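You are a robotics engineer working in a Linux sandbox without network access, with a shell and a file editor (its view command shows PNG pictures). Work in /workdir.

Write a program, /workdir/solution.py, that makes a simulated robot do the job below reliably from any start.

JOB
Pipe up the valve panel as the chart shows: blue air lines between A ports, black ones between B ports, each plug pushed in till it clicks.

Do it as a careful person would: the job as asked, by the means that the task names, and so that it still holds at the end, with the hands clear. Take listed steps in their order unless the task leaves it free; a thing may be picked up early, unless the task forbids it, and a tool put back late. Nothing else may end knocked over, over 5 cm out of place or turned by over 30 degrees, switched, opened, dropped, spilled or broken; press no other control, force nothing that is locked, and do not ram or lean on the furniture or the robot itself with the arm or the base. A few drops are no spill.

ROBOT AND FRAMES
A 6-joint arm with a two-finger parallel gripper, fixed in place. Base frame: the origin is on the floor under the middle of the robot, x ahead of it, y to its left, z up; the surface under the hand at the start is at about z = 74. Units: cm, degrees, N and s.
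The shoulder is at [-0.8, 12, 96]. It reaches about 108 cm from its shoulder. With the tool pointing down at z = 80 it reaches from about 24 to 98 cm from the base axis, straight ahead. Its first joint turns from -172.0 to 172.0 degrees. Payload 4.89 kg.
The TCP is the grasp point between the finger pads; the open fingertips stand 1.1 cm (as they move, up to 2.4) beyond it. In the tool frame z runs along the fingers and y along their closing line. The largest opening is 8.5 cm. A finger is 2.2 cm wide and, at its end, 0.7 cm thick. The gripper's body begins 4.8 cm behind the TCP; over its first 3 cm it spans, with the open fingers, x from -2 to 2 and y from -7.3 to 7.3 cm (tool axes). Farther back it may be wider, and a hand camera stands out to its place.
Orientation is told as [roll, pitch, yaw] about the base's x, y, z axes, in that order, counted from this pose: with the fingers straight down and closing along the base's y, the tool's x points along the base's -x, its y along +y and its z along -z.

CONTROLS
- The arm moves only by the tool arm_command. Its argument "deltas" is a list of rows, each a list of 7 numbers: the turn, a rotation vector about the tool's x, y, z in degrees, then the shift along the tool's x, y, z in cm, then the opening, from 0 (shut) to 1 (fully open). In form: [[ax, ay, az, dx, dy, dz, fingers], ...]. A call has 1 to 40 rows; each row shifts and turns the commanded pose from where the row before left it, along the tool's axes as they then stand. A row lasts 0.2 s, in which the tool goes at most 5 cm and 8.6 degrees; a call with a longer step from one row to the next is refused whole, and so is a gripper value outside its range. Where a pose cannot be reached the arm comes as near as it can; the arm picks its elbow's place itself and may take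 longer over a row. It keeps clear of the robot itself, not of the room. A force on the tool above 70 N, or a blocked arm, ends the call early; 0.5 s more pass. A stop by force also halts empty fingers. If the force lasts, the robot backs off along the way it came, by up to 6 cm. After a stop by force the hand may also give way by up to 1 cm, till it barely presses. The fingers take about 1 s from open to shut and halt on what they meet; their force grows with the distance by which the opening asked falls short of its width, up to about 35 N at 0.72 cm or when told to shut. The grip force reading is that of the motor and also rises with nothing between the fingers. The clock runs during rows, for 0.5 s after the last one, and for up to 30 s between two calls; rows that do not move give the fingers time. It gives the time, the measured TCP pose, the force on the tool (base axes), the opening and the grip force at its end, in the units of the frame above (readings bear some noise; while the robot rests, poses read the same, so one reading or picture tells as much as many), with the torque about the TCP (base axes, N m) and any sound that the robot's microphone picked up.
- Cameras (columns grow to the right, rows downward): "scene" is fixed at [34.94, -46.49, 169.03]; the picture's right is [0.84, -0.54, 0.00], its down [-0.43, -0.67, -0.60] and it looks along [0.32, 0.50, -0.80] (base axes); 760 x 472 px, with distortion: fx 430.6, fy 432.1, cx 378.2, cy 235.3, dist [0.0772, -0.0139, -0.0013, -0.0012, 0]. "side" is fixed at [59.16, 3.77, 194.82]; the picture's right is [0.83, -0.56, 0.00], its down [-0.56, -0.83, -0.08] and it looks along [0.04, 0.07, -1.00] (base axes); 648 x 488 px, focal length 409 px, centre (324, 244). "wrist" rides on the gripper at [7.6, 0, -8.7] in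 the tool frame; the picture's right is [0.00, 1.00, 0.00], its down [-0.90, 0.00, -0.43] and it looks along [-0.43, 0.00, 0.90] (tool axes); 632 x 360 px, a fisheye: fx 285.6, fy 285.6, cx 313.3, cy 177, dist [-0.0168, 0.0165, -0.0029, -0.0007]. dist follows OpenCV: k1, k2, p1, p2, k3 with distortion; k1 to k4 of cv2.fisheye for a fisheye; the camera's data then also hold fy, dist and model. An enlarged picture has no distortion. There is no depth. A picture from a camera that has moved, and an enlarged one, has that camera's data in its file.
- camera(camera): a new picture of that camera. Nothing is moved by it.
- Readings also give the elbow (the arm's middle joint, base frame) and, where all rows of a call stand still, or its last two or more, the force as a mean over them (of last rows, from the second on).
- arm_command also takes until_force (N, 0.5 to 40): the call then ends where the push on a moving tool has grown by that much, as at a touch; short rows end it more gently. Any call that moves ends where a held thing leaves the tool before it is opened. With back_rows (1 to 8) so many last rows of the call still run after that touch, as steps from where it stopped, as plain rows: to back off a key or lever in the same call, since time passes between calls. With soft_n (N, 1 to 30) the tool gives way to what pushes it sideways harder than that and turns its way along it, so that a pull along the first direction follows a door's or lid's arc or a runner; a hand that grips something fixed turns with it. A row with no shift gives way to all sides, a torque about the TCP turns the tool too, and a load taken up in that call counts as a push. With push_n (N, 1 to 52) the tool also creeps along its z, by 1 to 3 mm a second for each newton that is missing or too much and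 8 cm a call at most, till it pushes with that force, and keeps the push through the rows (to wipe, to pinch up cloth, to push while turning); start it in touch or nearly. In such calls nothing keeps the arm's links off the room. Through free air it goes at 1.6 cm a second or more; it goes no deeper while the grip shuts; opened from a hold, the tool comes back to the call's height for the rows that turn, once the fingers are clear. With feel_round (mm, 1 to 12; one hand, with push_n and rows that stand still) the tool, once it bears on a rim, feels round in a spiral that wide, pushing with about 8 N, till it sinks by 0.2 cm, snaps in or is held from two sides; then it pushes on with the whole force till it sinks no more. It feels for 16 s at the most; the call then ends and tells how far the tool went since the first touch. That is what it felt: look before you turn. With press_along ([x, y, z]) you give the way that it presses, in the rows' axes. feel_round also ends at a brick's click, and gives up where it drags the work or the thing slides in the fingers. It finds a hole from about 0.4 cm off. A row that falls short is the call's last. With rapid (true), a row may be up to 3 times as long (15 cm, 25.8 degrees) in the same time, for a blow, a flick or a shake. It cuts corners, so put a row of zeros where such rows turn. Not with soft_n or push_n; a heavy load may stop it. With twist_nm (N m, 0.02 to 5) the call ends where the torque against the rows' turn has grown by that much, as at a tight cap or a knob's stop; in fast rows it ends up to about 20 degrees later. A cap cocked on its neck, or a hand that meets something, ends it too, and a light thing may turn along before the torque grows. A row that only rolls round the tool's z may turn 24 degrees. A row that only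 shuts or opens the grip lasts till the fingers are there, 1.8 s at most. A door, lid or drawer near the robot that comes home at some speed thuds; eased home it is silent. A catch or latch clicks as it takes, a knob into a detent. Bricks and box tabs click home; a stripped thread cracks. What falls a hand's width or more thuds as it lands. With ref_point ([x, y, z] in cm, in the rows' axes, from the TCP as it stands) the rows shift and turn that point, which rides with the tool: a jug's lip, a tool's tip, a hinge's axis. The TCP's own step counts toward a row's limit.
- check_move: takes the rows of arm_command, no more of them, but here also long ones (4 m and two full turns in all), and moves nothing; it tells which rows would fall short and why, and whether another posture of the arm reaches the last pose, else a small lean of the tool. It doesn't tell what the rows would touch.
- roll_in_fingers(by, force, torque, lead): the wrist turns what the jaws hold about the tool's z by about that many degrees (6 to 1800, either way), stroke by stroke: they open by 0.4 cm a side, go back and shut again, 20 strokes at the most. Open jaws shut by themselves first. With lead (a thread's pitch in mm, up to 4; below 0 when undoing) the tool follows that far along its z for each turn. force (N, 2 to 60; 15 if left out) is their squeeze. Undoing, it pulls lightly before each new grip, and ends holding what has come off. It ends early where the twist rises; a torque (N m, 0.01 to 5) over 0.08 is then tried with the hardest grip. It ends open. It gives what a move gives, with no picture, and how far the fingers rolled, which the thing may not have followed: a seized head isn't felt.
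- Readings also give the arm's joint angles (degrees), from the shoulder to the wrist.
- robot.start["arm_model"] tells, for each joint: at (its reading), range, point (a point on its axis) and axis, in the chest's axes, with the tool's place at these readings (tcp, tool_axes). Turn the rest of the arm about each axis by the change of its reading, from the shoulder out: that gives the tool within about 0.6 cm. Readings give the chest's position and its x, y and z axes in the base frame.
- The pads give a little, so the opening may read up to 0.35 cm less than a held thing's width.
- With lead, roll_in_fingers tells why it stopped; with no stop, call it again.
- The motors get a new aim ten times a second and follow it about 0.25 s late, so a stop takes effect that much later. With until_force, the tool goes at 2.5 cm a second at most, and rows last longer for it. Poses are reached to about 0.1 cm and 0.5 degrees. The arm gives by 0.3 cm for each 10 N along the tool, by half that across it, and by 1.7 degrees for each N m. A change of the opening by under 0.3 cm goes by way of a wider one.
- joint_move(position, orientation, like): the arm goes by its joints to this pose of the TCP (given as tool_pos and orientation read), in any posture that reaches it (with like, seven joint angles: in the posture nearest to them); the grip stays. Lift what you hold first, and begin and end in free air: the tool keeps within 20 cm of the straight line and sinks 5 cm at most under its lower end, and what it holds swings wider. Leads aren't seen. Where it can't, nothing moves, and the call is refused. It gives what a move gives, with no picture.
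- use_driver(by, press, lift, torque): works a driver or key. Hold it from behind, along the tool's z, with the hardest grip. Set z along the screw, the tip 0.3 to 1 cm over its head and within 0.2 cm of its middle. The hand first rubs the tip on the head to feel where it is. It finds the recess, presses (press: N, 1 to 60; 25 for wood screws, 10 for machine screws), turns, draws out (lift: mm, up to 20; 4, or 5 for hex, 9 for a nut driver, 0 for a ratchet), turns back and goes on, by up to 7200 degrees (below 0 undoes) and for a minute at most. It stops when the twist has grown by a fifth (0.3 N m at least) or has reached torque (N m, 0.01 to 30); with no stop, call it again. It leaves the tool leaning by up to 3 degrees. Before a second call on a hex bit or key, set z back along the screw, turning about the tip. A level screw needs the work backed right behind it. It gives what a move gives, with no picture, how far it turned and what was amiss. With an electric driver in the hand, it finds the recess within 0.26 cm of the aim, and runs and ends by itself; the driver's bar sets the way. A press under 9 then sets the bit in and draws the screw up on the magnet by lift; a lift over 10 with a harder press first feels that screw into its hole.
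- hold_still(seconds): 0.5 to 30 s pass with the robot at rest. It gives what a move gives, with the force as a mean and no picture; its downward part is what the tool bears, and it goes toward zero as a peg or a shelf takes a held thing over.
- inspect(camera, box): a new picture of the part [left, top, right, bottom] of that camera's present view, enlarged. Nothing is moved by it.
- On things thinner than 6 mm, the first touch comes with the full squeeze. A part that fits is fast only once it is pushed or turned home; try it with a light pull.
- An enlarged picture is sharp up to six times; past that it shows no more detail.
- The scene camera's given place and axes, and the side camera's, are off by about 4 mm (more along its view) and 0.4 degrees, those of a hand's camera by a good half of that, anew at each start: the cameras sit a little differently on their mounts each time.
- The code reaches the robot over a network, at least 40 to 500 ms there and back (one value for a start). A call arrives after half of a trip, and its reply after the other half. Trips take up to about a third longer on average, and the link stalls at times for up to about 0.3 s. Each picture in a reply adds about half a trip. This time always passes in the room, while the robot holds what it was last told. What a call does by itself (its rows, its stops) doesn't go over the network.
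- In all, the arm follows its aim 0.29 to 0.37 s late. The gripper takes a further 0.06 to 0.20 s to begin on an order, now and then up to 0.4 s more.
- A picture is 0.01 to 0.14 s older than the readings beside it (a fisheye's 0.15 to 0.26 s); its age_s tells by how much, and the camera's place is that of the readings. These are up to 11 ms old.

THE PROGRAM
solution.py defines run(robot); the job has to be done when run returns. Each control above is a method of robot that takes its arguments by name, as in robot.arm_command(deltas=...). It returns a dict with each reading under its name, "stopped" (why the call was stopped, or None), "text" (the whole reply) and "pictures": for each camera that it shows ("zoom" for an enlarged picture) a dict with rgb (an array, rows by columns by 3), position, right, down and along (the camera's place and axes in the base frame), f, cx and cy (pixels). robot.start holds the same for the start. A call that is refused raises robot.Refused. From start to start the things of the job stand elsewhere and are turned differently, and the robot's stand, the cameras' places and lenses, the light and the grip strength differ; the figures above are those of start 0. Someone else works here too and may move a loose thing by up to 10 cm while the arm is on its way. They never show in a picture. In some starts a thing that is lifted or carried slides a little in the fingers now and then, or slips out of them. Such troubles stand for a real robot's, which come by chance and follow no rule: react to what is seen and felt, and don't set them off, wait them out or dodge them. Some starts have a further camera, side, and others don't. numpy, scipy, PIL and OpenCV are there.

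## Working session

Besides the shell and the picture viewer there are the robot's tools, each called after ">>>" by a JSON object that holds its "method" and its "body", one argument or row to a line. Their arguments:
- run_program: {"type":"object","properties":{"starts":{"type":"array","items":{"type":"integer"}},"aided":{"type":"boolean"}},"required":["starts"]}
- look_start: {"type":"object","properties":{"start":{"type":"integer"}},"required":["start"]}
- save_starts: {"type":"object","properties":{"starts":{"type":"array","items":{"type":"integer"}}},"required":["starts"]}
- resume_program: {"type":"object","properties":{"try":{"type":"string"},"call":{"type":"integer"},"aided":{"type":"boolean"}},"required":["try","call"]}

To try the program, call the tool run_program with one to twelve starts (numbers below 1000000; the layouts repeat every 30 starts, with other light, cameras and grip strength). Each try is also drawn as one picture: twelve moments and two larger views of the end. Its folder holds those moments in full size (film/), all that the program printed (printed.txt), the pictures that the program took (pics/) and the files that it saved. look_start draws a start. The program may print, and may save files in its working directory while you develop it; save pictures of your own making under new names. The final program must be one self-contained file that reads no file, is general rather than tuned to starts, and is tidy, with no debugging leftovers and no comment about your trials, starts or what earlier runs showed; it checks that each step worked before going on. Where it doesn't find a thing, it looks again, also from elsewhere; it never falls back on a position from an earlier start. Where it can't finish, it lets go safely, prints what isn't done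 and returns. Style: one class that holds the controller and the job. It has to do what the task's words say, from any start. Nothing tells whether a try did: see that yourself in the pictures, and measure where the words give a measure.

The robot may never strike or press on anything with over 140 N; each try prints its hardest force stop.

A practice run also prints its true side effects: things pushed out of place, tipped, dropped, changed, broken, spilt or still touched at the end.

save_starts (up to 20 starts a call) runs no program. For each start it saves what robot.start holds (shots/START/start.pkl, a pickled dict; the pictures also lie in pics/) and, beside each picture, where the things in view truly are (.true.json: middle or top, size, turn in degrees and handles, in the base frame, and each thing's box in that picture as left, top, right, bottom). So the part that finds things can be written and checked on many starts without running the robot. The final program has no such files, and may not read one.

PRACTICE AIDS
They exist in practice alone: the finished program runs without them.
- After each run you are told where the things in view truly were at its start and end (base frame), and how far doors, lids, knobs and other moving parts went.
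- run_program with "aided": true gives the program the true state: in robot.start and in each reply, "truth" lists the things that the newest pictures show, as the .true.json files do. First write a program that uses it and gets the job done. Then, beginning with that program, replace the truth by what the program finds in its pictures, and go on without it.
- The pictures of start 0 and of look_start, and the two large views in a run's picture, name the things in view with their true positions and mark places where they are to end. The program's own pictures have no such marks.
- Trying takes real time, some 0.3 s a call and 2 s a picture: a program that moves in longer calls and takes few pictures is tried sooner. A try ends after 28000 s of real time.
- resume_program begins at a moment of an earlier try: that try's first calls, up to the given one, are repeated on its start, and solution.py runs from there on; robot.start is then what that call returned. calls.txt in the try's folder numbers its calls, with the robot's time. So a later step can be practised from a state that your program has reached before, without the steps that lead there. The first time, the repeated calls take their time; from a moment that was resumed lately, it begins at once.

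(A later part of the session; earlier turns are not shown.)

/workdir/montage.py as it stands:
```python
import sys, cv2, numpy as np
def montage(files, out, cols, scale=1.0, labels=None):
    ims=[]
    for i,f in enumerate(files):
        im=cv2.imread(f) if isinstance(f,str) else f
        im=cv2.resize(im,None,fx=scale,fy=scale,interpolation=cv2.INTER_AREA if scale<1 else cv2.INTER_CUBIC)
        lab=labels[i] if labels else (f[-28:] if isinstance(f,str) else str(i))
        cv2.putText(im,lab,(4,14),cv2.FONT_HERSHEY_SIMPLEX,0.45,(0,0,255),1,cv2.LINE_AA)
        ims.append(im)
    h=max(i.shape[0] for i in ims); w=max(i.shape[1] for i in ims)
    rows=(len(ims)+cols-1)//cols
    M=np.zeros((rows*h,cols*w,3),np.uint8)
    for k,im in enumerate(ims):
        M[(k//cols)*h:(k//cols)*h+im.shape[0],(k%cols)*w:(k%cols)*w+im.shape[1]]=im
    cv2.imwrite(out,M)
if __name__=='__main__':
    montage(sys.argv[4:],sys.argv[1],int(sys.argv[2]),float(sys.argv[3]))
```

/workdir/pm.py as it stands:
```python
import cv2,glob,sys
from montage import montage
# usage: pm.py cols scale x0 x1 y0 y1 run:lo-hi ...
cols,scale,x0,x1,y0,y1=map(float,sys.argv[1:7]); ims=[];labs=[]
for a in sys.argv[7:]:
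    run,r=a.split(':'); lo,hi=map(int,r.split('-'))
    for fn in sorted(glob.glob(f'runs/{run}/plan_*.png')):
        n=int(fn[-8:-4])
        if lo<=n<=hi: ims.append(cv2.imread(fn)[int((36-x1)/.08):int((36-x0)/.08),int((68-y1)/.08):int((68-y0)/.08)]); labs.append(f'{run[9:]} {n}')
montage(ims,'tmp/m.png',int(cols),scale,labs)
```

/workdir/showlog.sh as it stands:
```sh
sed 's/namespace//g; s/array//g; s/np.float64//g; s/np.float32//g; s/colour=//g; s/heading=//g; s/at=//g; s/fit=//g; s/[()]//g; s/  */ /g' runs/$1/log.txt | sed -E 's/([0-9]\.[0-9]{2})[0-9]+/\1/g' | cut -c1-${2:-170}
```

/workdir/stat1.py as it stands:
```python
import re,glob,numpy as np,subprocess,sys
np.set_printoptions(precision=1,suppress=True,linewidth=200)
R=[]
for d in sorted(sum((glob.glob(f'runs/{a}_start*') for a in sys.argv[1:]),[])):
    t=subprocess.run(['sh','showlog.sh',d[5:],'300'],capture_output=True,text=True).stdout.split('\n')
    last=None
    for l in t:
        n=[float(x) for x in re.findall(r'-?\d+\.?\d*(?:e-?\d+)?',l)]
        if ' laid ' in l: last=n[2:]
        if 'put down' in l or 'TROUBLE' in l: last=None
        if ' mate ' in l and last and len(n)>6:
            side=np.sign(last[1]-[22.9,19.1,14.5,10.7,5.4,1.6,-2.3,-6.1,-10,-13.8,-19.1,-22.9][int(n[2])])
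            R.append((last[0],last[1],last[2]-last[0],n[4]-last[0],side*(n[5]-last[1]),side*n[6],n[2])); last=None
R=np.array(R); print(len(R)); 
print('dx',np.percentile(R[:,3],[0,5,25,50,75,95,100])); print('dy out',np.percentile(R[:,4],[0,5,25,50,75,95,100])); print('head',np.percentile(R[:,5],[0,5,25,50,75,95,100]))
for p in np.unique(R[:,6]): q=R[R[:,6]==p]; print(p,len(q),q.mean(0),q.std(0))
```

```bash
cd /workdir && sed -n 1,420p src/d_job.py
```

```text
    # ---------------------------------------------------------------- taking hold

    def grasp_pose(self, at, yaw):
        """The hand down on the bench at a place, with its yaw counted so that the wrist can roll to it."""
        pose = np.array([*at, GRIP_Z, yaw, 0.0])
        roll = self.arm_at(pose).roll
        pose[3] += roll - np.clip(wrapped(roll), -170, 170)
        return pose

    def plug_grasp(self, plug, tilt=0.0):
        """The hand round a plug; tilt is how far its pin points up, where its hose tips it onto an edge."""
        yaw = self.grasp_pose(plug.at - GRIP_BEHIND * heading(plug.heading), plug.heading)[3]
        middle = np.r_[plug.at, PLUG_Z + 1.3 * abs(np.sin(np.radians(tilt)))]
        return np.r_[middle - attitude(yaw, -tilt) @ HELD_MIDDLE, yaw, -tilt]

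    def clutter(self, plug):
        """How many square cm of other hoses and plugs lie where the fingers go, or across the plug's neck."""
        offsets = grid((-2.5, 0), (1, 0), (0, 1), 7.0, 4.4, 0.1)
        along, across = offsets[..., 0], np.abs(offsets[..., 1])
        points = plug.at + offsets @ np.array([heading(plug.heading), heading(plug.heading + 90)])
        own, other, brass = (self.read(self.plan, self.plan.layers[..., layer], points) > 0.8
                             for layer in (plug.colour, 1 - plug.colour, BRASS))
        hose = cKDTree(resampled([self.tail(plug)[:2], *plug.hose[:14]], 0.1))
        itself = (hose.query(points)[0] < 0.5) | ((across < 0.85) & (along > -2.5))
        taken = ndimage.binary_opening(other | ((own | brass) & ~itself), np.ones((2, 2)))
        return 0.01 * np.sum(taken & ((along > -2.0) | (across < 0.9)))

    def awkwardness(self, grasp):
        """What speaks against the hand going to a grasp; endless where it doesn't fit or reach."""
        gap = min(self.clearance(grasp), self.clearance(lifted(grasp, 10)))
        if gap < 0.3 or np.any((grasp[:2] < BENCH_CORNERS[0] + 1.5) | (grasp[:2] > BENCH_CORNERS[1] - 1.5)):
            return np.inf
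        failed = sum(np.linalg.norm(grasp[:2] - place) < 1.5 for place in self.tried)
        return 2 * ramp(gap, 2, 0) + 20 * ramp(self.plan.fittings.query(grasp[:2])[0], 9, 6) + 7 * failed

    def plug_cost(self, plug):
        clutter = self.clutter(plug)
        log('   clutter', plug.at, clutter)
        return (self.awkwardness(self.plug_grasp(plug)) + 6 * clutter + 10 * ramp(clutter, 0.3, 0.6)
                + 5 * (1 - plug.fit) + 20 * ramp(plug.fit, 0.7, 0.5))

    def hose_grasp(self, line, drawback):
        """The best hold on a line's hose alone, with its cost; drawback weighs how far along the hose it is."""
        best = SimpleNamespace(cost=np.inf)
        for index in range(6, min(len(line.way) - 2, int(2 * HOSE_LENGTH) - 6), 2):
            yaw = np.degrees(np.arctan2(*(line.way[index + 2] - line.way[index - 2])[::-1]))
            points = grid(line.way[index], heading(yaw), heading(yaw + 90), 2.8, 3.4, 0.1)
            own, other, brass = (self.read(self.plan, self.plan.layers[..., layer], points)
                                 for layer in (line.colour, 1 - line.colour, BRASS))
            width = 0.1 * own.sum(0).mean()
            cost = (drawback(index / 2) + 200 * (other + brass).mean()
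                    + 60 * max(width - 0.52, 0) + 60 * max(0.3 - width, 0))
            for grasp in (self.grasp_pose(line.way[index], yaw + turn) for turn in (0, 180) if cost < best.cost):
                total = cost + self.awkwardness(grasp) + abs(grasp[3]) / 100
                if total < best.cost:
                    best = SimpleNamespace(cost=total, grasp=grasp, along=index / 2, heading=yaw)
        return best

    def close_look(self, plug):
        """A plug as it lies now, seen from close above."""
        grasp = self.plug_grasp(plug)
        poses = [grasp + (*(ahead * heading(plug.heading)), rise, 0, 0)
                 for rise, ahead in ((12, 6), (12, 3), (12, 0), (16, 0), (16, -4))]
        pose = next((pose for pose in poses if min(self.clearance(pose), self.clearance(lifted(pose, 5))) > 1.5),
                    lifted(grasp, 10))
        self.opening = OPEN / WIDE
        self.travel(lifted(pose, 5), pose)
        plan = self.mosaic([self.look(CLOSE_BOX)], plug.at - 12, plug.at + 12, 0.04)
        dump('close', plan)
        for other in plan.plugs:
            if (other.colour == plug.colour and np.linalg.norm(other.at - plug.at) < 1.5
                    and abs(wrapped(other.heading - plug.heading)) < 25):
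                return other
        raise RuntimeError("a plug no longer lies where it was seen")

    def see_pin(self, expected):
        """How far the pin of the plug between the fingers points up, and how far its tip seems out of place."""
        view = self.look(HOLD_BOX)
        position, axes = self.measured()
        strip = grid(expected + (0.3, 0, 0), (0, 1, 0), (-1, 0, 0), 0.3, 4.0, 0.02)
        slope = ndimage.gaussian_filter1d(blueness(sample(view, position + strip @ axes.T)).mean(1), 2.5, order=1)
        along = np.linspace(0, 4, len(slope))
        root = along[np.argmin(np.where(np.abs(along - 1.75) < 1.05, slope, np.inf))]
        tip = along[np.argmax(np.where(np.abs(along - root - 1.0) < 0.7, slope, -np.inf))]
        log('  pin', root, tip, tip - root)
        return PIN_GAIN * (tip - root - PIN_SHOWS), tip - PIN_ENDS

    def pick(self, plug):
        """Grips a plug where it lies, with the hand tilted as the plug is."""
        self.tried.append(self.plug_grasp(plug)[:2])
        plug = self.close_look(plug)
        grasp = self.plug_grasp(plug)
        if self.clearance(grasp) < 0.1:
            raise RuntimeError("the hand has no room at a plug")
        log('pick', plug, grasp)
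        self.move(lifted(grasp, 8), lifted(grasp, 4.5), speed=3.0, rest=1)
        if self.move(grasp, speed=0.4, until_force=5):
            self.settle(grasp, 0.1)
        elif self.measured()[0][2] > GRIP_Z + 0.2:
            raise RuntimeError("something lay in the fingers' way to a plug")
        for _ in range(2):
            tilted = self.plug_grasp(plug, np.clip(self.see_pin(HELD_TIP)[0] - grasp[4], -16, 18))
            if abs(tilted[4] - grasp[4]) < 3 or self.clearance(tilted) < 0.1:
                break
            grasp = tilted
            log('  tilt', grasp)
            self.settle(grasp, 0.1)
        self.grip(0)
        position, axes = self.measured()
        log('  shut', self.reading['gripper_width'], position, self.force())
        if not 1.0 < self.reading["gripper_width"] < 1.55:
            self.let_go()
            raise RuntimeError("a plug was not caught cleanly")
        self.tip = axes.T @ (grasp[:3] + attitude(*grasp[3:]) @ HELD_TIP - position) * (1, 0, 1)

    def pinch(self, grasp):
        """Grips a hose where it lies, with the fingertips just off the bench."""
        self.tried.append(grasp[:2])
        self.opening = NARROW / WIDE
        self.travel(lifted(grasp, 16), lifted(grasp, 10))
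        self.settle(lifted(grasp, 4.5), 0.15)
        if self.move(lifted(self.pose(), -3.5), speed=0.4, until_force=5):
            self.move(lifted(self.pose(), -1.6), speed=0.2, until_force=3)
        if self.measured()[0][2] > GRIP_Z + 0.2:
            raise RuntimeError("something lay in the fingers' way to a hose")
        self.move([*self.pose()[:2], self.measured()[0][2] + 0.12, *grasp[3:]], rest=1)
        self.grip(0)
        log('pinch', grasp, self.measured()[0], self.reading['gripper_width'], self.force(), self.reading['grasp_force'])
        if not 0.1 < self.reading["gripper_width"] < 0.7:
            self.let_go()
            raise RuntimeError("a hose was not caught cleanly")

    def let_go(self):
        self.grip(OPEN)
        self.move(lifted(self.pose(), 10), speed=3.0)

    # ---------------------------------------------------------------- carrying lines

    def landing(self, line, side, port=None, reach=33.0):
        """The clearest place on one side for a line's free end, within reach of port, with a cost."""
        middle = side * 10.0 if port is None else PORT_Y[port]
        spots = np.array([(x, middle + side * out) for x in range(-24, -11, 2) for out in np.arange(-13, -2, 2) + reach
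                          if np.hypot(x + 3.5, out) < reach])
        room = np.minimum(self.room(spots, line), self.room(spots + (0, 3 * side), line))
        tight = [self.clearance(self.grasp_pose(spot - (2.5, 0), 90 * side)) < 1 for spot in spots]
        costs = (np.abs(spots[:, 0] + 17) / 5 + np.abs(np.abs(spots[:, 1] - middle) - 27) / 8
                 - np.minimum(room, 7) + 5 * np.array(tight)
                 + sum(4 * ramp(np.linalg.norm(spots - place, axis=1), 5, 2) for place in self.drawn_to))
        return costs.min(), spots[np.argmin(costs)]

    def hoist(self, line, spot, length):
        """Draws a held line slowly up, till other lines have slid off its end; near spot if the reach is short.

        A line that lies on the panel's base plate is drawn aside first, lest its plug hook under a cylinder.
        """
        start = self.pose()
        low = lifted(start, 10)
        if start[0] > 0 and box_distance(line.way, PANEL[:1, :, :2]).min() < 0.3:
            low = np.array([0, 44 * np.sign(start[1]), BENCH + 16, 0, 0])
            log('  aside')
        tops = [np.array([*(low[:2] + share * (spot - low[:2])), BENCH + length + 20, 0, pitch])
                for share in np.linspace(0, 1, 11) for pitch in (0, -20, -40, -60)]
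        top = next((top for top in tops if min(self.clearance(top), self.clearance(lifted(top, -6))) > 4), tops[-2])
        log('  top', top)
        self.move(lifted(start, 4), speed=1.5)
        if not self.move(*self.route([lifted(start, 9), low, top]), speed=3.0, until_force=8):
            log('  snag', self.reading['stopped'], self.measured()[0], self.force())
            if self.reading["gripper_width"] > 0.1:
                self.travel(lifted(start, 10), lifted(start, 2), speed=2.0)
            self.let_go()
            raise RuntimeError("a line was caught, or slipped, as it was lifted")

    def lay_out(self, line, spot, side, length, part):
        """Lifts a held line till its length hangs free, and lays part of that down from spot toward the middle."""
        x, y, touch = spot[0] + HANGS_BEHIND, spot[1], BENCH + length - 2
        self.hoist(line, (x, y), length)
        top = self.pose()
        self.glide(self.eased([min(top[0], -4), top[1], top[2] - 5, *top[3:]]), self.eased([x, y, touch + 7, 0, 0]),
                   speed=1.5)
        self.glide(self.eased([x, y, touch, 0, 0]), self.eased([x, y - side * part * length, touch - part * length, 0, 0]),
                   speed=1.5)
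        log('  laid', spot, self.eased([x, y, touch, 0, 0]), self.reading['gripper_width'])

    def put_down(self):
        """Lays what is held on a clear place, within the hose's reach if its other end is plugged in."""
        here, fitted = self.pose(), self.half_fitted()
        spots = np.array([(x, y) for x in range(-24, -7, 2) for y in range(-48, 49, 2)], float)
        room = np.minimum(self.room(spots + (2, 0)), self.room(spots - (1, 0)))
        costs = np.linalg.norm(spots - here[:2], axis=1) / 20 - spots[:, 0] / 8 - np.minimum(room, 4.5)
        if fitted:
            costs += np.maximum(np.linalg.norm(spots - (-3.5, PORT_Y[fitted[0]]), axis=1) - 30, 0)
        pose = next(pose for pose in (self.grasp_pose(spot, 0) for spot in spots[np.argsort(costs)])
                    if min(self.clearance(pose), self.clearance(lifted(pose, 10))) > 2)
        log('put down', pose)
        self.travel([*here[:2], max(here[2], BENCH + 11), *here[3:]], lifted(pose, 8), lifted(pose, 2), speed=2.5)
        self.move(lifted(pose, 0.2), speed=0.4, until_force=4)
        self.let_go()

    def fetch(self, line, hold):
        """Brings a loose line whose plugs can't be gripped to the open bench, by its hose."""
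        side = np.sign(hold.grasp[1])
        length = max(hold.along, HOSE_LENGTH - hold.along) + 2 * PLUG_HALF + 2
        self.pinch(hold.grasp)
        self.lay_out(line, self.landing(line, side)[1], side, length, 0.72)
        self.move([*self.pose()[:2], BENCH + 6, 0, 0], speed=1.5)
        self.let_go()

    def draw_in(self, line, port, side, hold):
        """Brings the free end of a half-fitted line to the open bench by its hose, and points it sideways."""
        anchor = np.array([-3.5, PORT_Y[port]])
        x, y = spot = self.landing(line, side, port, 0.87 * hold.along)[1]
        height = 3 + min(LINE_LENGTH - hold.along, np.sqrt((0.93 * hold.along) ** 2 - np.sum((spot - anchor) ** 2)))
        yaw = np.clip(hold.grasp[3] + wrapped(80 * side - hold.heading), -125, 125)
        log('draw in', hold, x, y, height, yaw)
        self.pinch(hold.grasp)
        self.drawn_to.append(spot)
        inward = 0.8 * hold.grasp[:2] + 0.2 * anchor
        poses = ([*inward, BENCH + height, hold.grasp[3], 0], [x, y, BENCH + height, yaw, 0],
                 [x, y - side * 0.7 * (height - 5), BENCH + 5, yaw, 0])
        self.move(*self.route([self.eased(pose) for pose in poses]), speed=1.5, until_force=6)
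        self.let_go()

    # ---------------------------------------------------------------- plugging in

    def resists_pull(self):
        """Whether the held plug stays in its port under a light pull."""
        depth = self.measured()[0][0]
        for back in (0.3, 0.5, 0.7):
            self.move([depth - back, *self.pose()[1:]], rest=3)
            log('  pull', self.measured()[0], self.force())
            if self.force()[0] > 3:
                self.move(self.pose() + (0.2, 0, 0, 0, 0))
                return True
        return False

    def seat(self, port):
        """The hand's pose with the held plug home in a port."""
        offset = np.median(self.offsets[1:] or self.offsets, 0) * (0, 1, 0.5)
        return np.r_[PORTS[port] + (PIN_LENGTH, 0, 0) - FINGERS_DOWN @ self.tip + offset, 0, 0]

    def push(self, port):
        """Pushes the held plug on till it clicks, tries it and lets go. If it won't go in, draws it back."""
        self.clicked = False
        self.move([self.seat(port)[0] + 1.0, *self.pose()[1:]], speed=0.15, until_force=18)
        log('  push', self.clicked, self.measured()[0], self.force(), self.reading['stopped'] is not None)
        if not self.clicked and self.reading["gripper_width"] > 0.8:
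            self.move(self.pose(), rest=3, push_n=22, press_along=[-1, 0, 0], feel_round=4)
            log('  feel', self.clicked, self.measured()[0], self.force())
        if self.clicked:
            self.plugged.add(port)
            self.offsets.append(self.measured()[0] + FINGERS_DOWN @ self.tip - PORTS[port])
        fast = self.clicked and self.resists_pull()
        if not fast and self.move(self.pose() - (5, 0, 0, 0, 0), speed=0.3, until_force=12):
            self.plugged.discard(port)
            return False
        self.plugged.add(port)
        self.tried, self.drawn_to, self.regrips = [], [], 0
        self.in_doubt |= not fast
        self.let_go()
        return True

    def insert(self, port):
        """Brings the held plug to a port and pushes it in; lays it down if it sits badly in the hand."""
        seat = self.seat(port)
        self.travel(seat + (-7, 0, 7, 0, 0), seat + (-7, 0, 1, 0, 0), speed=2.5)
        tilt, shift = self.see_pin(self.tip)
        log('  hold', tilt, shift)
        if (abs(tilt) < 5 and abs(shift) < 0.36) or self.regrips % 3 == 2:
            self.settle(seat - (PIN_LENGTH + 0.5, 0, 0, 0, 0), 0.06)
            log('  pre', port, seat, self.measured()[0], self.reading['gripper_width'])
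            if self.push(port):
                return
        self.regrips += 1
        self.put_down()

    def reseat(self, port, gap):
        """Grips a plug that stands out of its port by gap, and pushes it home."""
        self.opening = OPEN / WIDE
        self.tip = HELD_TIP
        grasp = self.seat(port) - (gap, 0, 0, 0, 0)
        self.travel(lifted(grasp, 14), lifted(grasp, 6))
        self.settle(grasp, 0.06)
        self.grip(0)
        if not self.push(port):
            self.put_down()

    def port_gap(self, view, port):
        """How far the plug in a port stands out, by where its bright collar begins; None if it holds no such plug."""
        patch = grid(PORTS[port] - (4.2, 0, 0), (0, 1, 0), (-1, 0, 0), 3.2, 5.0, 0.05)
        body = self.colours(view, patch, 0.05)[2:18, 24:41, port % 2].mean()
        strip = grid(PORTS[port] + (-3.3, 0, 0.5), (0, 1, 0), (-1, 0, 0), 0.5, 2.2, 0.02)
        rise = ndimage.gaussian_filter1d(np.log(sample(view, strip)[..., 0] + 10).mean(1), 3, order=1)
        gap = -strip[np.argmax(rise), 0, 0] - COLLAR_OUT
        log('  port', port, body, gap)
        return gap if body > 0.45 else None

    def check_ports(self):
        """Looks at the plugs from above, and pushes home what stands out. True if none did."""
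        self.opening = 1.0
        gaps = {}
        for side, ports in ((1, range(6)), (-1, range(6, 12))):
            self.travel([-2.2, side * 12, BENCH + 26.3, 0, 6.5])
            view = self.look(SURVEY_BOX)
            gaps.update({port: self.port_gap(view, port) for port in self.plugged.intersection(ports)})
        self.in_doubt = False
        self.plugged = {port for port, gap in gaps.items() if gap is not None}
        for port in sorted(self.plugged):
            if gaps[port] > 0.25:
                self.in_doubt = True
                self.reseat(port, gaps[port])
        return not self.in_doubt

    # ---------------------------------------------------------------- the job

    def choose_line(self):
        """The easiest loose line to take next, with a plug to grip or else a grasp on its hose."""
        wanted = {pair[0] % 2 for pair in self.pairs if self.plugged.isdisjoint(pair)}
        for spots in (LEFT_SIDE * (1, self.side), LEFT_SIDE * (1, -self.side), WHOLE_BENCH):
            self.survey(spots)
            lines, options = self.loose_lines(), []
            for line in (line for line in lines if line.colour in wanted):
                cost = 4 * self.times_covered(line, lines) + 2 * (len(line.plugs) < 2)
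                options += [(cost + self.plug_cost(plug) + plug.at[0] / 20, line, plug, None) for plug in line.plugs]
                hold = self.hose_grasp(line, lambda along: min(along, HOSE_LENGTH - along) / 5)
                options.append((cost + hold.cost + 7, line, None, hold))
            options = [option for option in options if np.isfinite(option[0])]
            log('options', [(round(float(o[0]), 1), o[1].colour, o[2].at if o[2] else 'hose') for o in options])
            if options:
                return min(options, key=lambda option: option[0])[1:]
        self.in_doubt = True
        raise RuntimeError("no loose line was found")

    def start_line(self):
        """Takes a loose line and plugs one end in; the middle ports first, while the bench before them is free."""
        line, plug, hold = self.choose_line()
        self.side = 1 if line.plugs[0].at[1] > 0 else -1
        if plug is None:
            self.fetch(line, hold)
            return
        pair = min((pair for pair in self.pairs if pair[0] % 2 == line.colour and self.plugged.isdisjoint(pair)),
                   key=lambda pair: abs(PORT_Y[list(pair)].mean() - 3 * self.side))
        options = []
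        for side, port in ((1, pair[1]), (-1, pair[0])):
            cost, spot = self.landing(line, side, port)
            options.append((cost + 4 * (side != self.side), side, port, spot))
        _, side, port, spot = min(options, key=lambda option: option[0])
        log('line', pair, port, options)
        self.pick(plug)
        self.lay_out(line, spot, side, LINE_LENGTH, 0.5)
        self.insert(port)

    def free_end(self, port, side):
        """The line that sits in a port, with its loose plug if that can be found."""
        near = [(-15, PORT_Y[port] + side * out) for out in (6, 34)]
        rear = PORTS[port] - (3.5, 0, 0)
        for spots in (near, near[:1] + [spot for spot in WHOLE_BENCH if np.linalg.norm(np.subtract(spot, near[0])) > 20]):
            self.survey(spots)
            view = min(self.plan.views, key=lambda view: np.linalg.norm(view.eye[:2] - rear[:2]))
            start = np.r_[on_plane(view, project(view, rear), 2, BENCH + 0.5)[:2], 180.0]
            plugs = [plug for plug in self.plan.plugs
                     if plug.colour == port % 2 and np.linalg.norm(plug.at - rear[:2]) < LINE_LENGTH]
            way, plug = self.trace(port % 2, start, plugs)
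            if plug is not None:
                return SimpleNamespace(colour=port % 2, way=way, plugs=[plug])
        single = [line.plugs[0] for line in self.loose_lines()
                  if len(line.plugs) == 1 and any(line.plugs[0] is plug for plug in plugs)]
        return SimpleNamespace(colour=port % 2, way=way, plugs=single if len(single) == 1 else [])

    def finish_line(self, first, second):
        """Plugs the free end of the line that sits in first into second."""
        side = np.sign(PORT_Y[second] - PORT_Y[first])
        line = self.free_end(first, side)
        log('mate', first, [(q.at, q.heading, q.fit) for q in line.plugs])
        by_plug = self.plug_cost(line.plugs[0]) if line.plugs else np.inf
        self.in_doubt |= not line.plugs
        hold = self.hose_grasp(line, lambda along: max(32 - along, 0) / 2 if along > 13 else np.inf)
        log('  costs', by_plug, hold.cost)
        if hold.cost + 9 < by_plug:
            self.draw_in(line, first, side, hold)
            return
        if np.isinf(by_plug):
            raise RuntimeError("the free end of a line can't be reached")
        self.pick(line.plugs[0])
        here = self.pose()
        inward = 0.9 * here[:2] + 0.1 * PORTS[first, :2]
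        self.move(lifted(here, 3), self.eased([*inward, BENCH + 12, *here[3:]]), speed=2.5)
        self.insert(second)

    def half_fitted(self):
        """The ports of the line that has one end in, the fitted one first; or None."""
        return next((sorted(pair, key=lambda port: port not in self.plugged) for pair in self.pairs
                     if len(self.plugged.intersection(pair)) == 1), None)

    def undone(self):
        return [pair for pair in self.pairs if not self.plugged.issuperset(pair)]

    def recover(self):
        """After a setback: brings the hand into free air and lays down what it holds."""
        here = self.pose()
        outward = (here[:3] - self.hub())[:2] / np.linalg.norm((here[:3] - self.hub())[:2])
        rise = np.clip(BENCH + 14 - here[2], 0, 10)
        ways = [here + (*(out * outward), rise, 0, 0) for out in (0, 6, -6, 12)]
        self.move(max(ways, key=lambda pose: min(self.clearance(pose), 3)), speed=2.0, until_force=20)
        if self.opening == 0 and self.reading["gripper_width"] > 0.1:
            self.put_down()
        elif self.opening == 0:
            self.let_go()

    def step(self):
        """Does the next part of the job. True once all is seen to be done."""
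        if not self.pairs:
            self.find_panel()
            self.read_chart(self.calibrate())
        elif self.in_doubt or not self.undone():
            return self.check_ports() and not self.undone()
        elif self.half_fitted():
            self.finish_line(*self.half_fitted())
        else:
            self.start_line()
```

```bash
cd /workdir && sed -n 421,900p src/d_job.py; cat src/dev_rec.py src/dev_run.py build.sh
```

```text
        return False

    def give_up(self):
        """Leaves the hand empty and clear, and tells what isn't done."""
        try:
            self.recover()
        except (RuntimeError, self.robot.Refused):
            self.robot.arm_command(deltas=[[0.0] * 6 + [OPEN / WIDE]])
        if not self.pairs:
            print("Not done: no line is plugged in, since the panel or its chart could not be made out.")
        for first, second in self.undone():
            print(f"Not done: the line between the {'AB'[first % 2]} ports of blocks {first // 2 + 1} and "
                  f"{second // 2 + 1} from the left.")
        if self.pairs and not self.undone():
            print("Not done: a plug could not be confirmed to be home.")

    def work(self):
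        """Goes on step by step, over setbacks, till the job is done or the steps have run out."""
        troubled = False
        for _ in range(MOST_STEPS):
            try:
                if troubled:
                    troubled = False
                    self.recover()
                if self.step():
                    print("All six air lines are plugged in as the chart shows.")
                    return
            except (RuntimeError, self.robot.Refused) as trouble:
                print(f"Setback: {trouble}.")
                log('TROUBLE', trouble)
                troubled = True
        self.give_up()


class Recorder:
    def __init__(self, robot):
        self._r = robot; self.start = robot.start; self.Refused = robot.Refused; self.log = [('start', {}, self._strip(robot.start))]
    def _strip(self, r):
        r = dict(r)
        r['pictures'] = {k: {**v, 'rgb': cv2.imencode('.png', np.ascontiguousarray(v['rgb']))[1]} for k, v in r.get('pictures', {}).items()}
        return r
    def __getattr__(self, n):
        def call(**k):
            r = getattr(self._r, n)(**k); self.log.append((n, k, self._strip(r))); return r
        return call
    def save(self):
        import pickle; pickle.dump(self.log, open('log.pkl', 'wb'))


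def log(*a):
    with open('log.txt', 'a') as f: print('[%d %.0f]' % (len(REC[0].log) - 1, REC[0].log[-1][2].get('time', 0)), *a, file=f)


def dump(name, plan):
    L = plan.layers; im = np.full(L.shape[:2] + (3,), 235., np.float32) * np.where(L[..., 3:4] > 0, 1, 0.6)
    for k, c in enumerate([(255, 80, 0), (0, 0, 0), (0, 150, 255)]): im = im * (1 - L[..., k:k + 1]) + L[..., k:k + 1] * np.array(c)
    im = im.astype(np.uint8)
    px = lambda p: tuple(np.round((np.array(p) - plan.low) / plan.step)[::-1].astype(int).tolist())
    for q in plan.plugs: cv2.line(im, px(q.at - 2.3 * heading(q.heading)), px(q.at + 2.3 * heading(q.heading)), (0, 200, 0), 2)
    cv2.imwrite('%s_%04d.png' % (name, len(REC[0].log) - 1), im[::-1, ::-1])


def dev_scene(p): p.robot.camera(camera='scene')


REC = []
def run(robot):
    np.set_printoptions(precision=2, suppress=True, linewidth=200)
    rec = Recorder(robot); REC[:] = [rec]
    try:
        p = Piper(rec)
        p.work()
    finally:
        rec.save()
cat src/a_head.py src/b_map.py src/c_find.py src/d_job.py src/dev_rec.py src/dev_run.py > solution.py; python3 -m py_compile solution.py
```

```bash
cd /workdir && python3 pm.py 4 0.45 -34 10 -35 45 020_start96:400-495; python3 stat1.py 020 | tail -30; sh showlog.sh 020_start96 200 | sed -n '/^\[40[0-9]/,$p' | head -90
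```

```text
71
dx [-15.3 -12.4  -8.3  24.5  34.4  49.5  53. ]
dy out [-119.1   19.6   48.2   60.7   72.8  114.6  164.1]
head [-1.  -1.  -0.9 -0.9  1.   1.   1. ]
1.0 12 [-22.2  -3.9   5.3  19.9  99.7  -0.9   1. ] [ 1.7  3.1  0.   4.8 23.3  0.   0. ]
4.0 12 [-18.5  30.9   5.3  48.6  45.8   1.    4. ] [ 2.7  1.4  0.   2.7 34.   0.   0. ]
6.0 12 [-18.8 -28.1   5.3  -8.5  53.3  -1.    6. ] [ 1.9  1.9  0.   2.7 13.6  0.   0. ]
7.0 12 [-19.3 -31.1   5.3  -9.3  42.5  -0.9   7. ] [ 2.4  1.9  0.   6.4 49.7  0.   0. ]
8.0 12 [-18.   15.5   5.3  34.   53.4   1.    8. ] [ 0.   1.7  0.   1.9 12.9  0.   0. ]
9.0 11 [-19.3  12.    5.3  30.7  77.3   0.9   9. ] [ 2.5  2.5  0.   3.9 21.3  0.   0. ]
[401 0] pin 1.56 2.42 0.85
[402 1028] shut 1.39 [-10. -36.25 76.58] [ 0.18 -0.01 0.28]
[402 1028] top [-10.05 -36.2 137.9 0. 0. ]
[406 1067] laid [-20. -8.9] [-14.7 -8.9 115.9 0. 0. ] 1.39
[408 0] pin 1.62 2.46 0.83
[408 0] hold -3.55e-15 0.04
[412 1076] pre 1 [-1.75 19.11 79.53 0. 0. ] [-3.43 19.11 79.57] 1.39
[413 1080] push True [-1.59 19.11 79.57] [-1.2 0.64 2.5 ] True
[414 1082] pull [-1.64 19.13 79.54] [5.85 0.23 0.31]
[421 0] trace 1 [ -2.09 19.58 180. ] 4.79
[421 0] mate 1 [[-19.82, -5.58], -83.0, 0.91]
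[421 0] clutter [-19.82 -5.58] 0.76
[421 0] costs 14.99 0.62
[421 0] draw in cost=0.62, grasp=[-21.55, 2.29, 76.57, -62. , 0. ], along=33.0, -61.99 -18.0 1.39 13.89 -80.0
[427 1109] pinch [-21.55 2.29 76.57 -62. 0. ] [-21.45 2.28 76.4 ] 0.29 [-0.01 0.07 0.29] 39.0
[434 0] trace 1 [ -2.08 19.57 180. ] 19.66
[434 0] mate 1 [[-17.31, 0.3 ], -83.0, 0.86]
[434 0] clutter [-17.31 0.3 ] 0.73
[434 0] costs 15.05 0.61
[434 0] draw in cost=0.61, grasp=[-18.85, 7.03, 76.57, -61. , 0. ], along=32.0, -61.00 -18.0 -3.73 14.89 -80.0
[440 1148] pinch [-18.85 7.03 76.57 -61. 0. ] [-18.84 7.11 76.46] 0.25 [-0.11 -0.13 -0.01] 39.6
[447 0] trace 1 [ -2.1 19.59 180. ] 5.60
[447 0] mate 1 [[-17.2 , -2.75], -92.0, 0.89]
[447 0] clutter [-17.2 -2.75] 1.63
[447 0] costs 20.29 0.35
[447 0] draw in cost=0.35, grasp=[-19.71, 4.88, 76.57, -36. , 0. ], along=32.0, -35.99 -12.0 -5.73 14.89 -80.0
[454 1192] pinch [-19.71 4.88 76.57 -36. 0. ] [-19.54 5. 76.53] 0.23 [0.02 0.08 0.08] 38.7
[461 0] trace 1 [ -2.11 19.57 180. ] 9.05
[461 0] mate 1 [[-11.83, -5.49], -106.0, 0.92]
[461 0] clutter [-11.83 -5.49] 0.91
[461 0] costs 15.83 0.54
[461 0] draw in cost=0.54, grasp=[-11.34, -0.02, 76.57, -54. , 0. ], along=35.0, -54.00 -16.0 -8.34 11.89 -79.99
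[468 1236] pinch [-11.34 -0.02 76.57 -54. 0. ] [-11.32 -0.02 76.46] 0.25 [-0.18 -0.07 0.15] 38.7
[475 0] trace 1 [ -2.13 19.58 180. ] 9.82
[475 0] mate 1 [[-16.16, -8.27], -95.0, 0.89]
[475 0] clutter [-16.16 -8.27] 1.98
[475 0] costs 22.38 1.48
[475 0] draw in cost=1.48, grasp=[-18.81, 1.22, 76.57, -48. , 0. ], along=30.0, -48.00 -18.0 6.0 16.9 -80.00
[482 1277] pinch [-18.81 1.22 76.57 -48. 0. ] [-18.84 1.08 76.47] 0.29 [-0.03 -0.01 -0.17] 39.2
[489 0] trace 1 [ -2.12 19.56 180. ] 7.34
[489 0] mate 1 [[-16.05, 10.28], -104.0, 0.94]
[489 0] clutter [-16.05 10.28] 0.48
[489 0] costs 9.14 0.59
[491 0] pick 1, [-16.12, 10.29], -103.0, 0.93 [ -15.96 10.97 76.57 -103. -0. ]
[497 0] pin 1.76 2.6 0.84
[498 1320] shut 1.33 [-15.97 10.94 76.53] [-0.02 0.11 0.12]
[501 0] pin 1.78 2.66 0.88
[501 0] hold 1.28 0.24
[504 1332] pre 5 [-1.76 1.61 79.5 0. 0. ] [-3.41 1.59 79.53] 1.33
[505 1336] push True [-1.71 1.6 79.42] [-2.05 1.77 -3. ] True
[506 1338] pull [-1.74 1.62 79.46] [ 5.23 2.34 -6.24]
[511 0] port 0 0.91 -4.44e-16
[511 0] port 1 0.90 -0.02
[511 0] port 2 0.94 0.01
[511 0] port 3 0.93 -4.44e-16
[511 0] port 4 0.89 -0.02
[511 0] port 5 0.88 -0.04
[513 0] port 6 0.86 -0.02
[513 0] port 7 0.88 -0.04
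[513 0] port 8 0.87 -0.02
[513 0] port 9 0.86 -0.04
[513 0] port 10 0.87 -0.04
[513 0] port 11 0.89 -0.02
```

View /workdir/tmp/m.png

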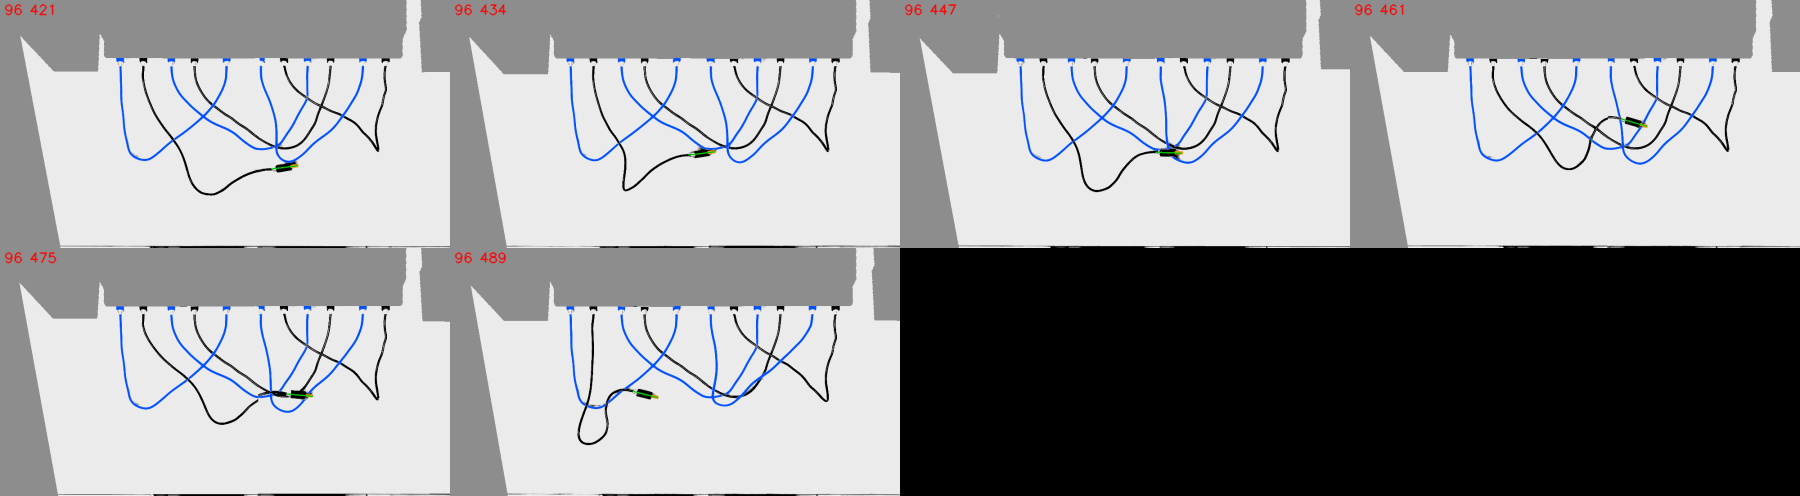

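```bash
cd /workdir && ls runs | tail -40; for r in $(ls runs | grep -E '^0(17|18|20)_'); do echo "== $r: draw-ins $(sh showlog.sh $r 200 | grep -c 'draw in')"; sh showlog.sh $r 220 | grep -E '\] line |draw in' | cut -c1-170 | awk '/draw in/{print "      draw in"; next}{print}' | tail -9 | grep -B1 -A0 'draw in' | grep -v '^--' | uniq -c; done
```

```text
016_start49
016_start50
016_start53
016_start54
016_start55
017_start31
017_start34
017_start52
017_start57
017_start58
017_start59
017_start72
017_start75
017_start84
017_start85
018_start102
018_start105
018_start115
018_start60
018_start65
018_start66
018_start69
018_start70
018_start71
018_start77
018_start79
018_start86
019_start66
020_start100
020_start116
020_start145
020_start62
020_start63
020_start67
020_start68
020_start73
020_start74
020_start76
020_start89
020_start96
== 017_start31: draw-ins 1
      1 [288 0] line 3, 9 3 [4.23, 1, 9, [-16. , 12.2], -5.25, -1, 3, [-20. , -17.3]]
      1       draw in
== 017_start34: draw-ins 0
== 017_start52: draw-ins 0
== 017_start57: draw-ins 1
      1 [23 0] line 2, 8 8 [-6.67, 1, 8, [-18., 16.], 4.24, -1, 2, [-16. , -13.5]]
      1       draw in
== 017_start58: draw-ins 0
== 017_start59: draw-ins 1
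      1 [147 0] line 0, 4 4 [-5.22, 1, 4, [-24. , 29.4], 0.46, -1, 0, [-24. , 2.9]]
      1       draw in
== 017_start72: draw-ins 0
== 017_start75: draw-ins 0
== 017_start84: draw-ins 0
== 017_start85: draw-ins 0
== 018_start102: draw-ins 0
== 018_start105: draw-ins 1
      1 [71 0] line 2, 8 8 [-2.42, 1, 8, [-22., 16.], 4.24, -1, 2, [-16. , -13.5]]
      1       draw in
== 018_start115: draw-ins 0
== 018_start60: draw-ins 0
== 018_start65: draw-ins 0
== 018_start66: draw-ins 1
      1       draw in
== 018_start69: draw-ins 0
== 018_start70: draw-ins 0
== 018_start71: draw-ins 0
== 018_start77: draw-ins 1
      1 [294 0] line 6, 10 6 [4.02, 1, 10, [-16. , 4.9], -5.62, -1, 6, [-22. , -26.3]]
      1       draw in
== 018_start79: draw-ins 0
== 018_start86: draw-ins 13
      9       draw in
== 020_start100: draw-ins 1
      1 [406 0] line 1, 5 1 [4.23, 1, 5, [-16. , 27.6], -1.80, -1, 1, [-22. , -6.9]]
      1       draw in
== 020_start116: draw-ins 0
== 020_start145: draw-ins 0
== 020_start62: draw-ins 0
== 020_start63: draw-ins 1
      1 [127 0] line 3, 9 9 [-3.26, 1, 9, [-24. , 10.2], 4.22, -1, 3, [-16. , -17.3]]
      1       draw in
== 020_start67: draw-ins 0
== 020_start68: draw-ins 1
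      1 [334 0] line 1, 5 1 [4.23, 1, 5, [-16. , 27.6], -3.57, -1, 1, [-22. , -2.9]]
      1       draw in
== 020_start73: draw-ins 1
      1 [297 0] line 1, 5 1 [4.23, 1, 5, [-16. , 27.6], -3.46, -1, 1, [-22. , -2.9]]
      1       draw in
== 020_start74: draw-ins 3
      1 [121 0] line 3, 9 9 [-0.95, 1, 9, [-18. , 14.2], 4.22, -1, 3, [-16. , -17.3]]
      3       draw in
== 020_start76: draw-ins 3
      1 [124 0] line 3, 9 9 [-5.65, 1, 9, [-20. , 8.2], 4.22, -1, 3, [-16. , -17.3]]
      3       draw in
== 020_start89: draw-ins 0
== 020_start96: draw-ins 7
      2       draw in
      1 [395 0] line 1, 5 1 [4.23, 1, 5, [-16. , 27.6], -0.93, -1, 1, [-20. , -8.9]]
      5       draw in
```

```bash
cd /workdir && python3 pm.py 5 0.4 -34 10 -45 45 020_start74:115-200 018_start86:0-900; sh showlog.sh 018_start86 160 | grep -E 'line |draw in|costs|TROUBLE|laid' | head -60
```

```text
[23 0] line 2, 8 8 [-6.67, 1, 8, [-18., 16.], 4.24, -1, 2, [-16. , -13.5]]
[35 103] laid [-18. 16.] [-12.7 16. 115.9 0. 0. ] 1.38
[47 0] line 2, 8 8 [-5.22, 1, 8, [-24., 14.], 4.24, -1, 2, [-16. , -13.5]]
[58 183] laid [-24. 14.] [-18.7 14. 115.9 0. 0. ] 1.39
[71 0] costs 0.08 0.88
[107 315] laid [-18. 36.] [-12.7 36. 111.9 0. 0. ] 0.32
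[116 0] line 1, 5 5 [-5.22, 1, 5, [-24. , 25.6], 2.54, -1, 1, [-20. , -0.9]]
[127 391] laid [-24. 25.6] [-18.7 25.6 115.9 0. 0. ] 1.39
[140 0] costs 0.36 0.79
[157 0] costs 1.23 0.47
[181 0] line 0, 4 4 [-5.92, 1, 4, [-18. , 25.4], 1.91, -1, 0, [-22. , 2.9]]
[190 556] laid [-18. 25.4] [-12.7 25.4 115.9 0. 0. ] 1.36
[222 0] costs 0.45 0.20
[240 0] costs 0.36 0.72
[258 0] costs 0.28 0.17
[283 0] costs 7.35 0.99
[301 0] costs 7.36 0.23
[320 0] costs 14.25 0.86
[320 0] draw in cost=0.86, grasp=[-16.4 , 24.54, 76.57, 34. , 0. ], along=31.0, 33.99 -16.33 28.41 14.69 80.0
[333 0] costs 0.13 0.38
[357 0] costs 0.53 0.06
[388 0] line 6, 10 6 [3.84, 1, 10, [-20. , 0.9], -6.67, -1, 6, [-18. , -28.3]]
[398 1081] laid [-18. -28.3] [-12.7 -28.3 115.9 0. 0. ] 1.4
[412 0] costs 0.03 0.94
[433 0] line 7, 11 7 [2.62, 1, 11, [-20. , -0.9], -6.67, -1, 7, [-18. , -32.1]]
[444 1214] laid [-18. -32.1] [-12.7 -32.1 115.9 0. 0. ] 1.41
[459 0] costs 0.28 0.87
[485 0] line 3, 9 3 [4.23, 1, 9, [-16. , 12.2], -1.93, -1, 3, [-16. , -19.3]]
[498 1363] laid [-16. -19.3] [-10.7 -19.3 115.9 0. 0. ] 1.36
[511 0] costs 15.78 1.30
[511 0] draw in cost=1.30, grasp=[-12.84, -3.03, 76.57, -80. , 0. ], along=31.0, -80.00 -13.63 -13.62 14.69 -80.00
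[524 0] costs 10.29 6.29
[544 0] costs inf 9.88
[544 0] draw in cost=9.88, grasp=[-14.48, -2.49, 76.57, -55. , 0. ], along=29.0, -55.00 -12.98 -12.05 13.94 -79.99
[548 1490] TROUBLE something lay in the fingers' way to a hose
[553 0] costs inf 15.18
[553 0] draw in cost=15.18, grasp=[-14.44, -2.49, 76.57, -52. , 0. ], along=29.0, -51.99 -12.98 -12.05 13.94 -80.00
[557 1516] TROUBLE something lay in the fingers' way to a hose
[562 0] costs inf 15.66
[562 0] draw in cost=15.66, grasp=[-10.9 , -7.3 , 76.57, -55.01, 0. ], along=35.0, -55.01 -14.94 -16.76 11.89 -80.0
[566 1541] TROUBLE something lay in the fingers' way to a hose
[571 0] costs inf 7.97
[571 0] draw in cost=7.97, grasp=[-12.85, -3.01, 76.57, -48. , 0. ], along=31.0, -47.99 -13.63 -13.62 14.69 -80.0
[584 0] costs 22.50 0.82
[584 0] draw in cost=0.82, grasp=[-12.4 , -10.38, 76.57, 82. , 0. ], along=35.0, -97.99 -14.94 -16.76 11.89 99.99
[597 0] costs 26.73 0.76
[597 0] draw in cost=0.76, grasp=[-14.08, -8.84, 76.57, -77. , 0. ], along=33.0, -76.99 -14.28 -15.19 13.89 -79.99
[601 1652] TROUBLE something lay in the fingers' way to a hose
[606 0] costs 24.15 7.9
[606 0] draw in cost=7.9, grasp=[-13.21, -10.25, 76.57, -90. , 0. ], along=35.0, -90.0 -14.94 -16.76 11.89 -80.0
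[619 0] costs 22.90 7.78
[619 0] draw in cost=7.78, grasp=[-14.42, -7.28, 76.57, -65. , 0. ], along=32.0, -64.99 -13.96 -14.40 14.89 -80.00
[623 1722] TROUBLE something lay in the fingers' way to a hose
[628 0] costs 22.71 9.42
[628 0] draw in cost=9.42, grasp=[-15.32, 9.5 , 76.57, 42. , 0. ], along=14.0, -138.0 -8.07 -0.28 8.28 100.0
[641 0] costs 21.38 1.29
[641 0] draw in cost=1.29, grasp=[ -8.77, -11.2 , 76.57, 63. , 0. ], along=35.0, -117.00 -14.94 -16.76 11.89 100.0
[654 0] costs 20.49 3.69
[654 0] draw in cost=3.69, grasp=[-18.3 , -3.09, 76.57, -70. , 0. ], along=26.0, -69.99 -12.0 -9.7 12.81 -80.0
[667 0] costs 0.74 3.20
```

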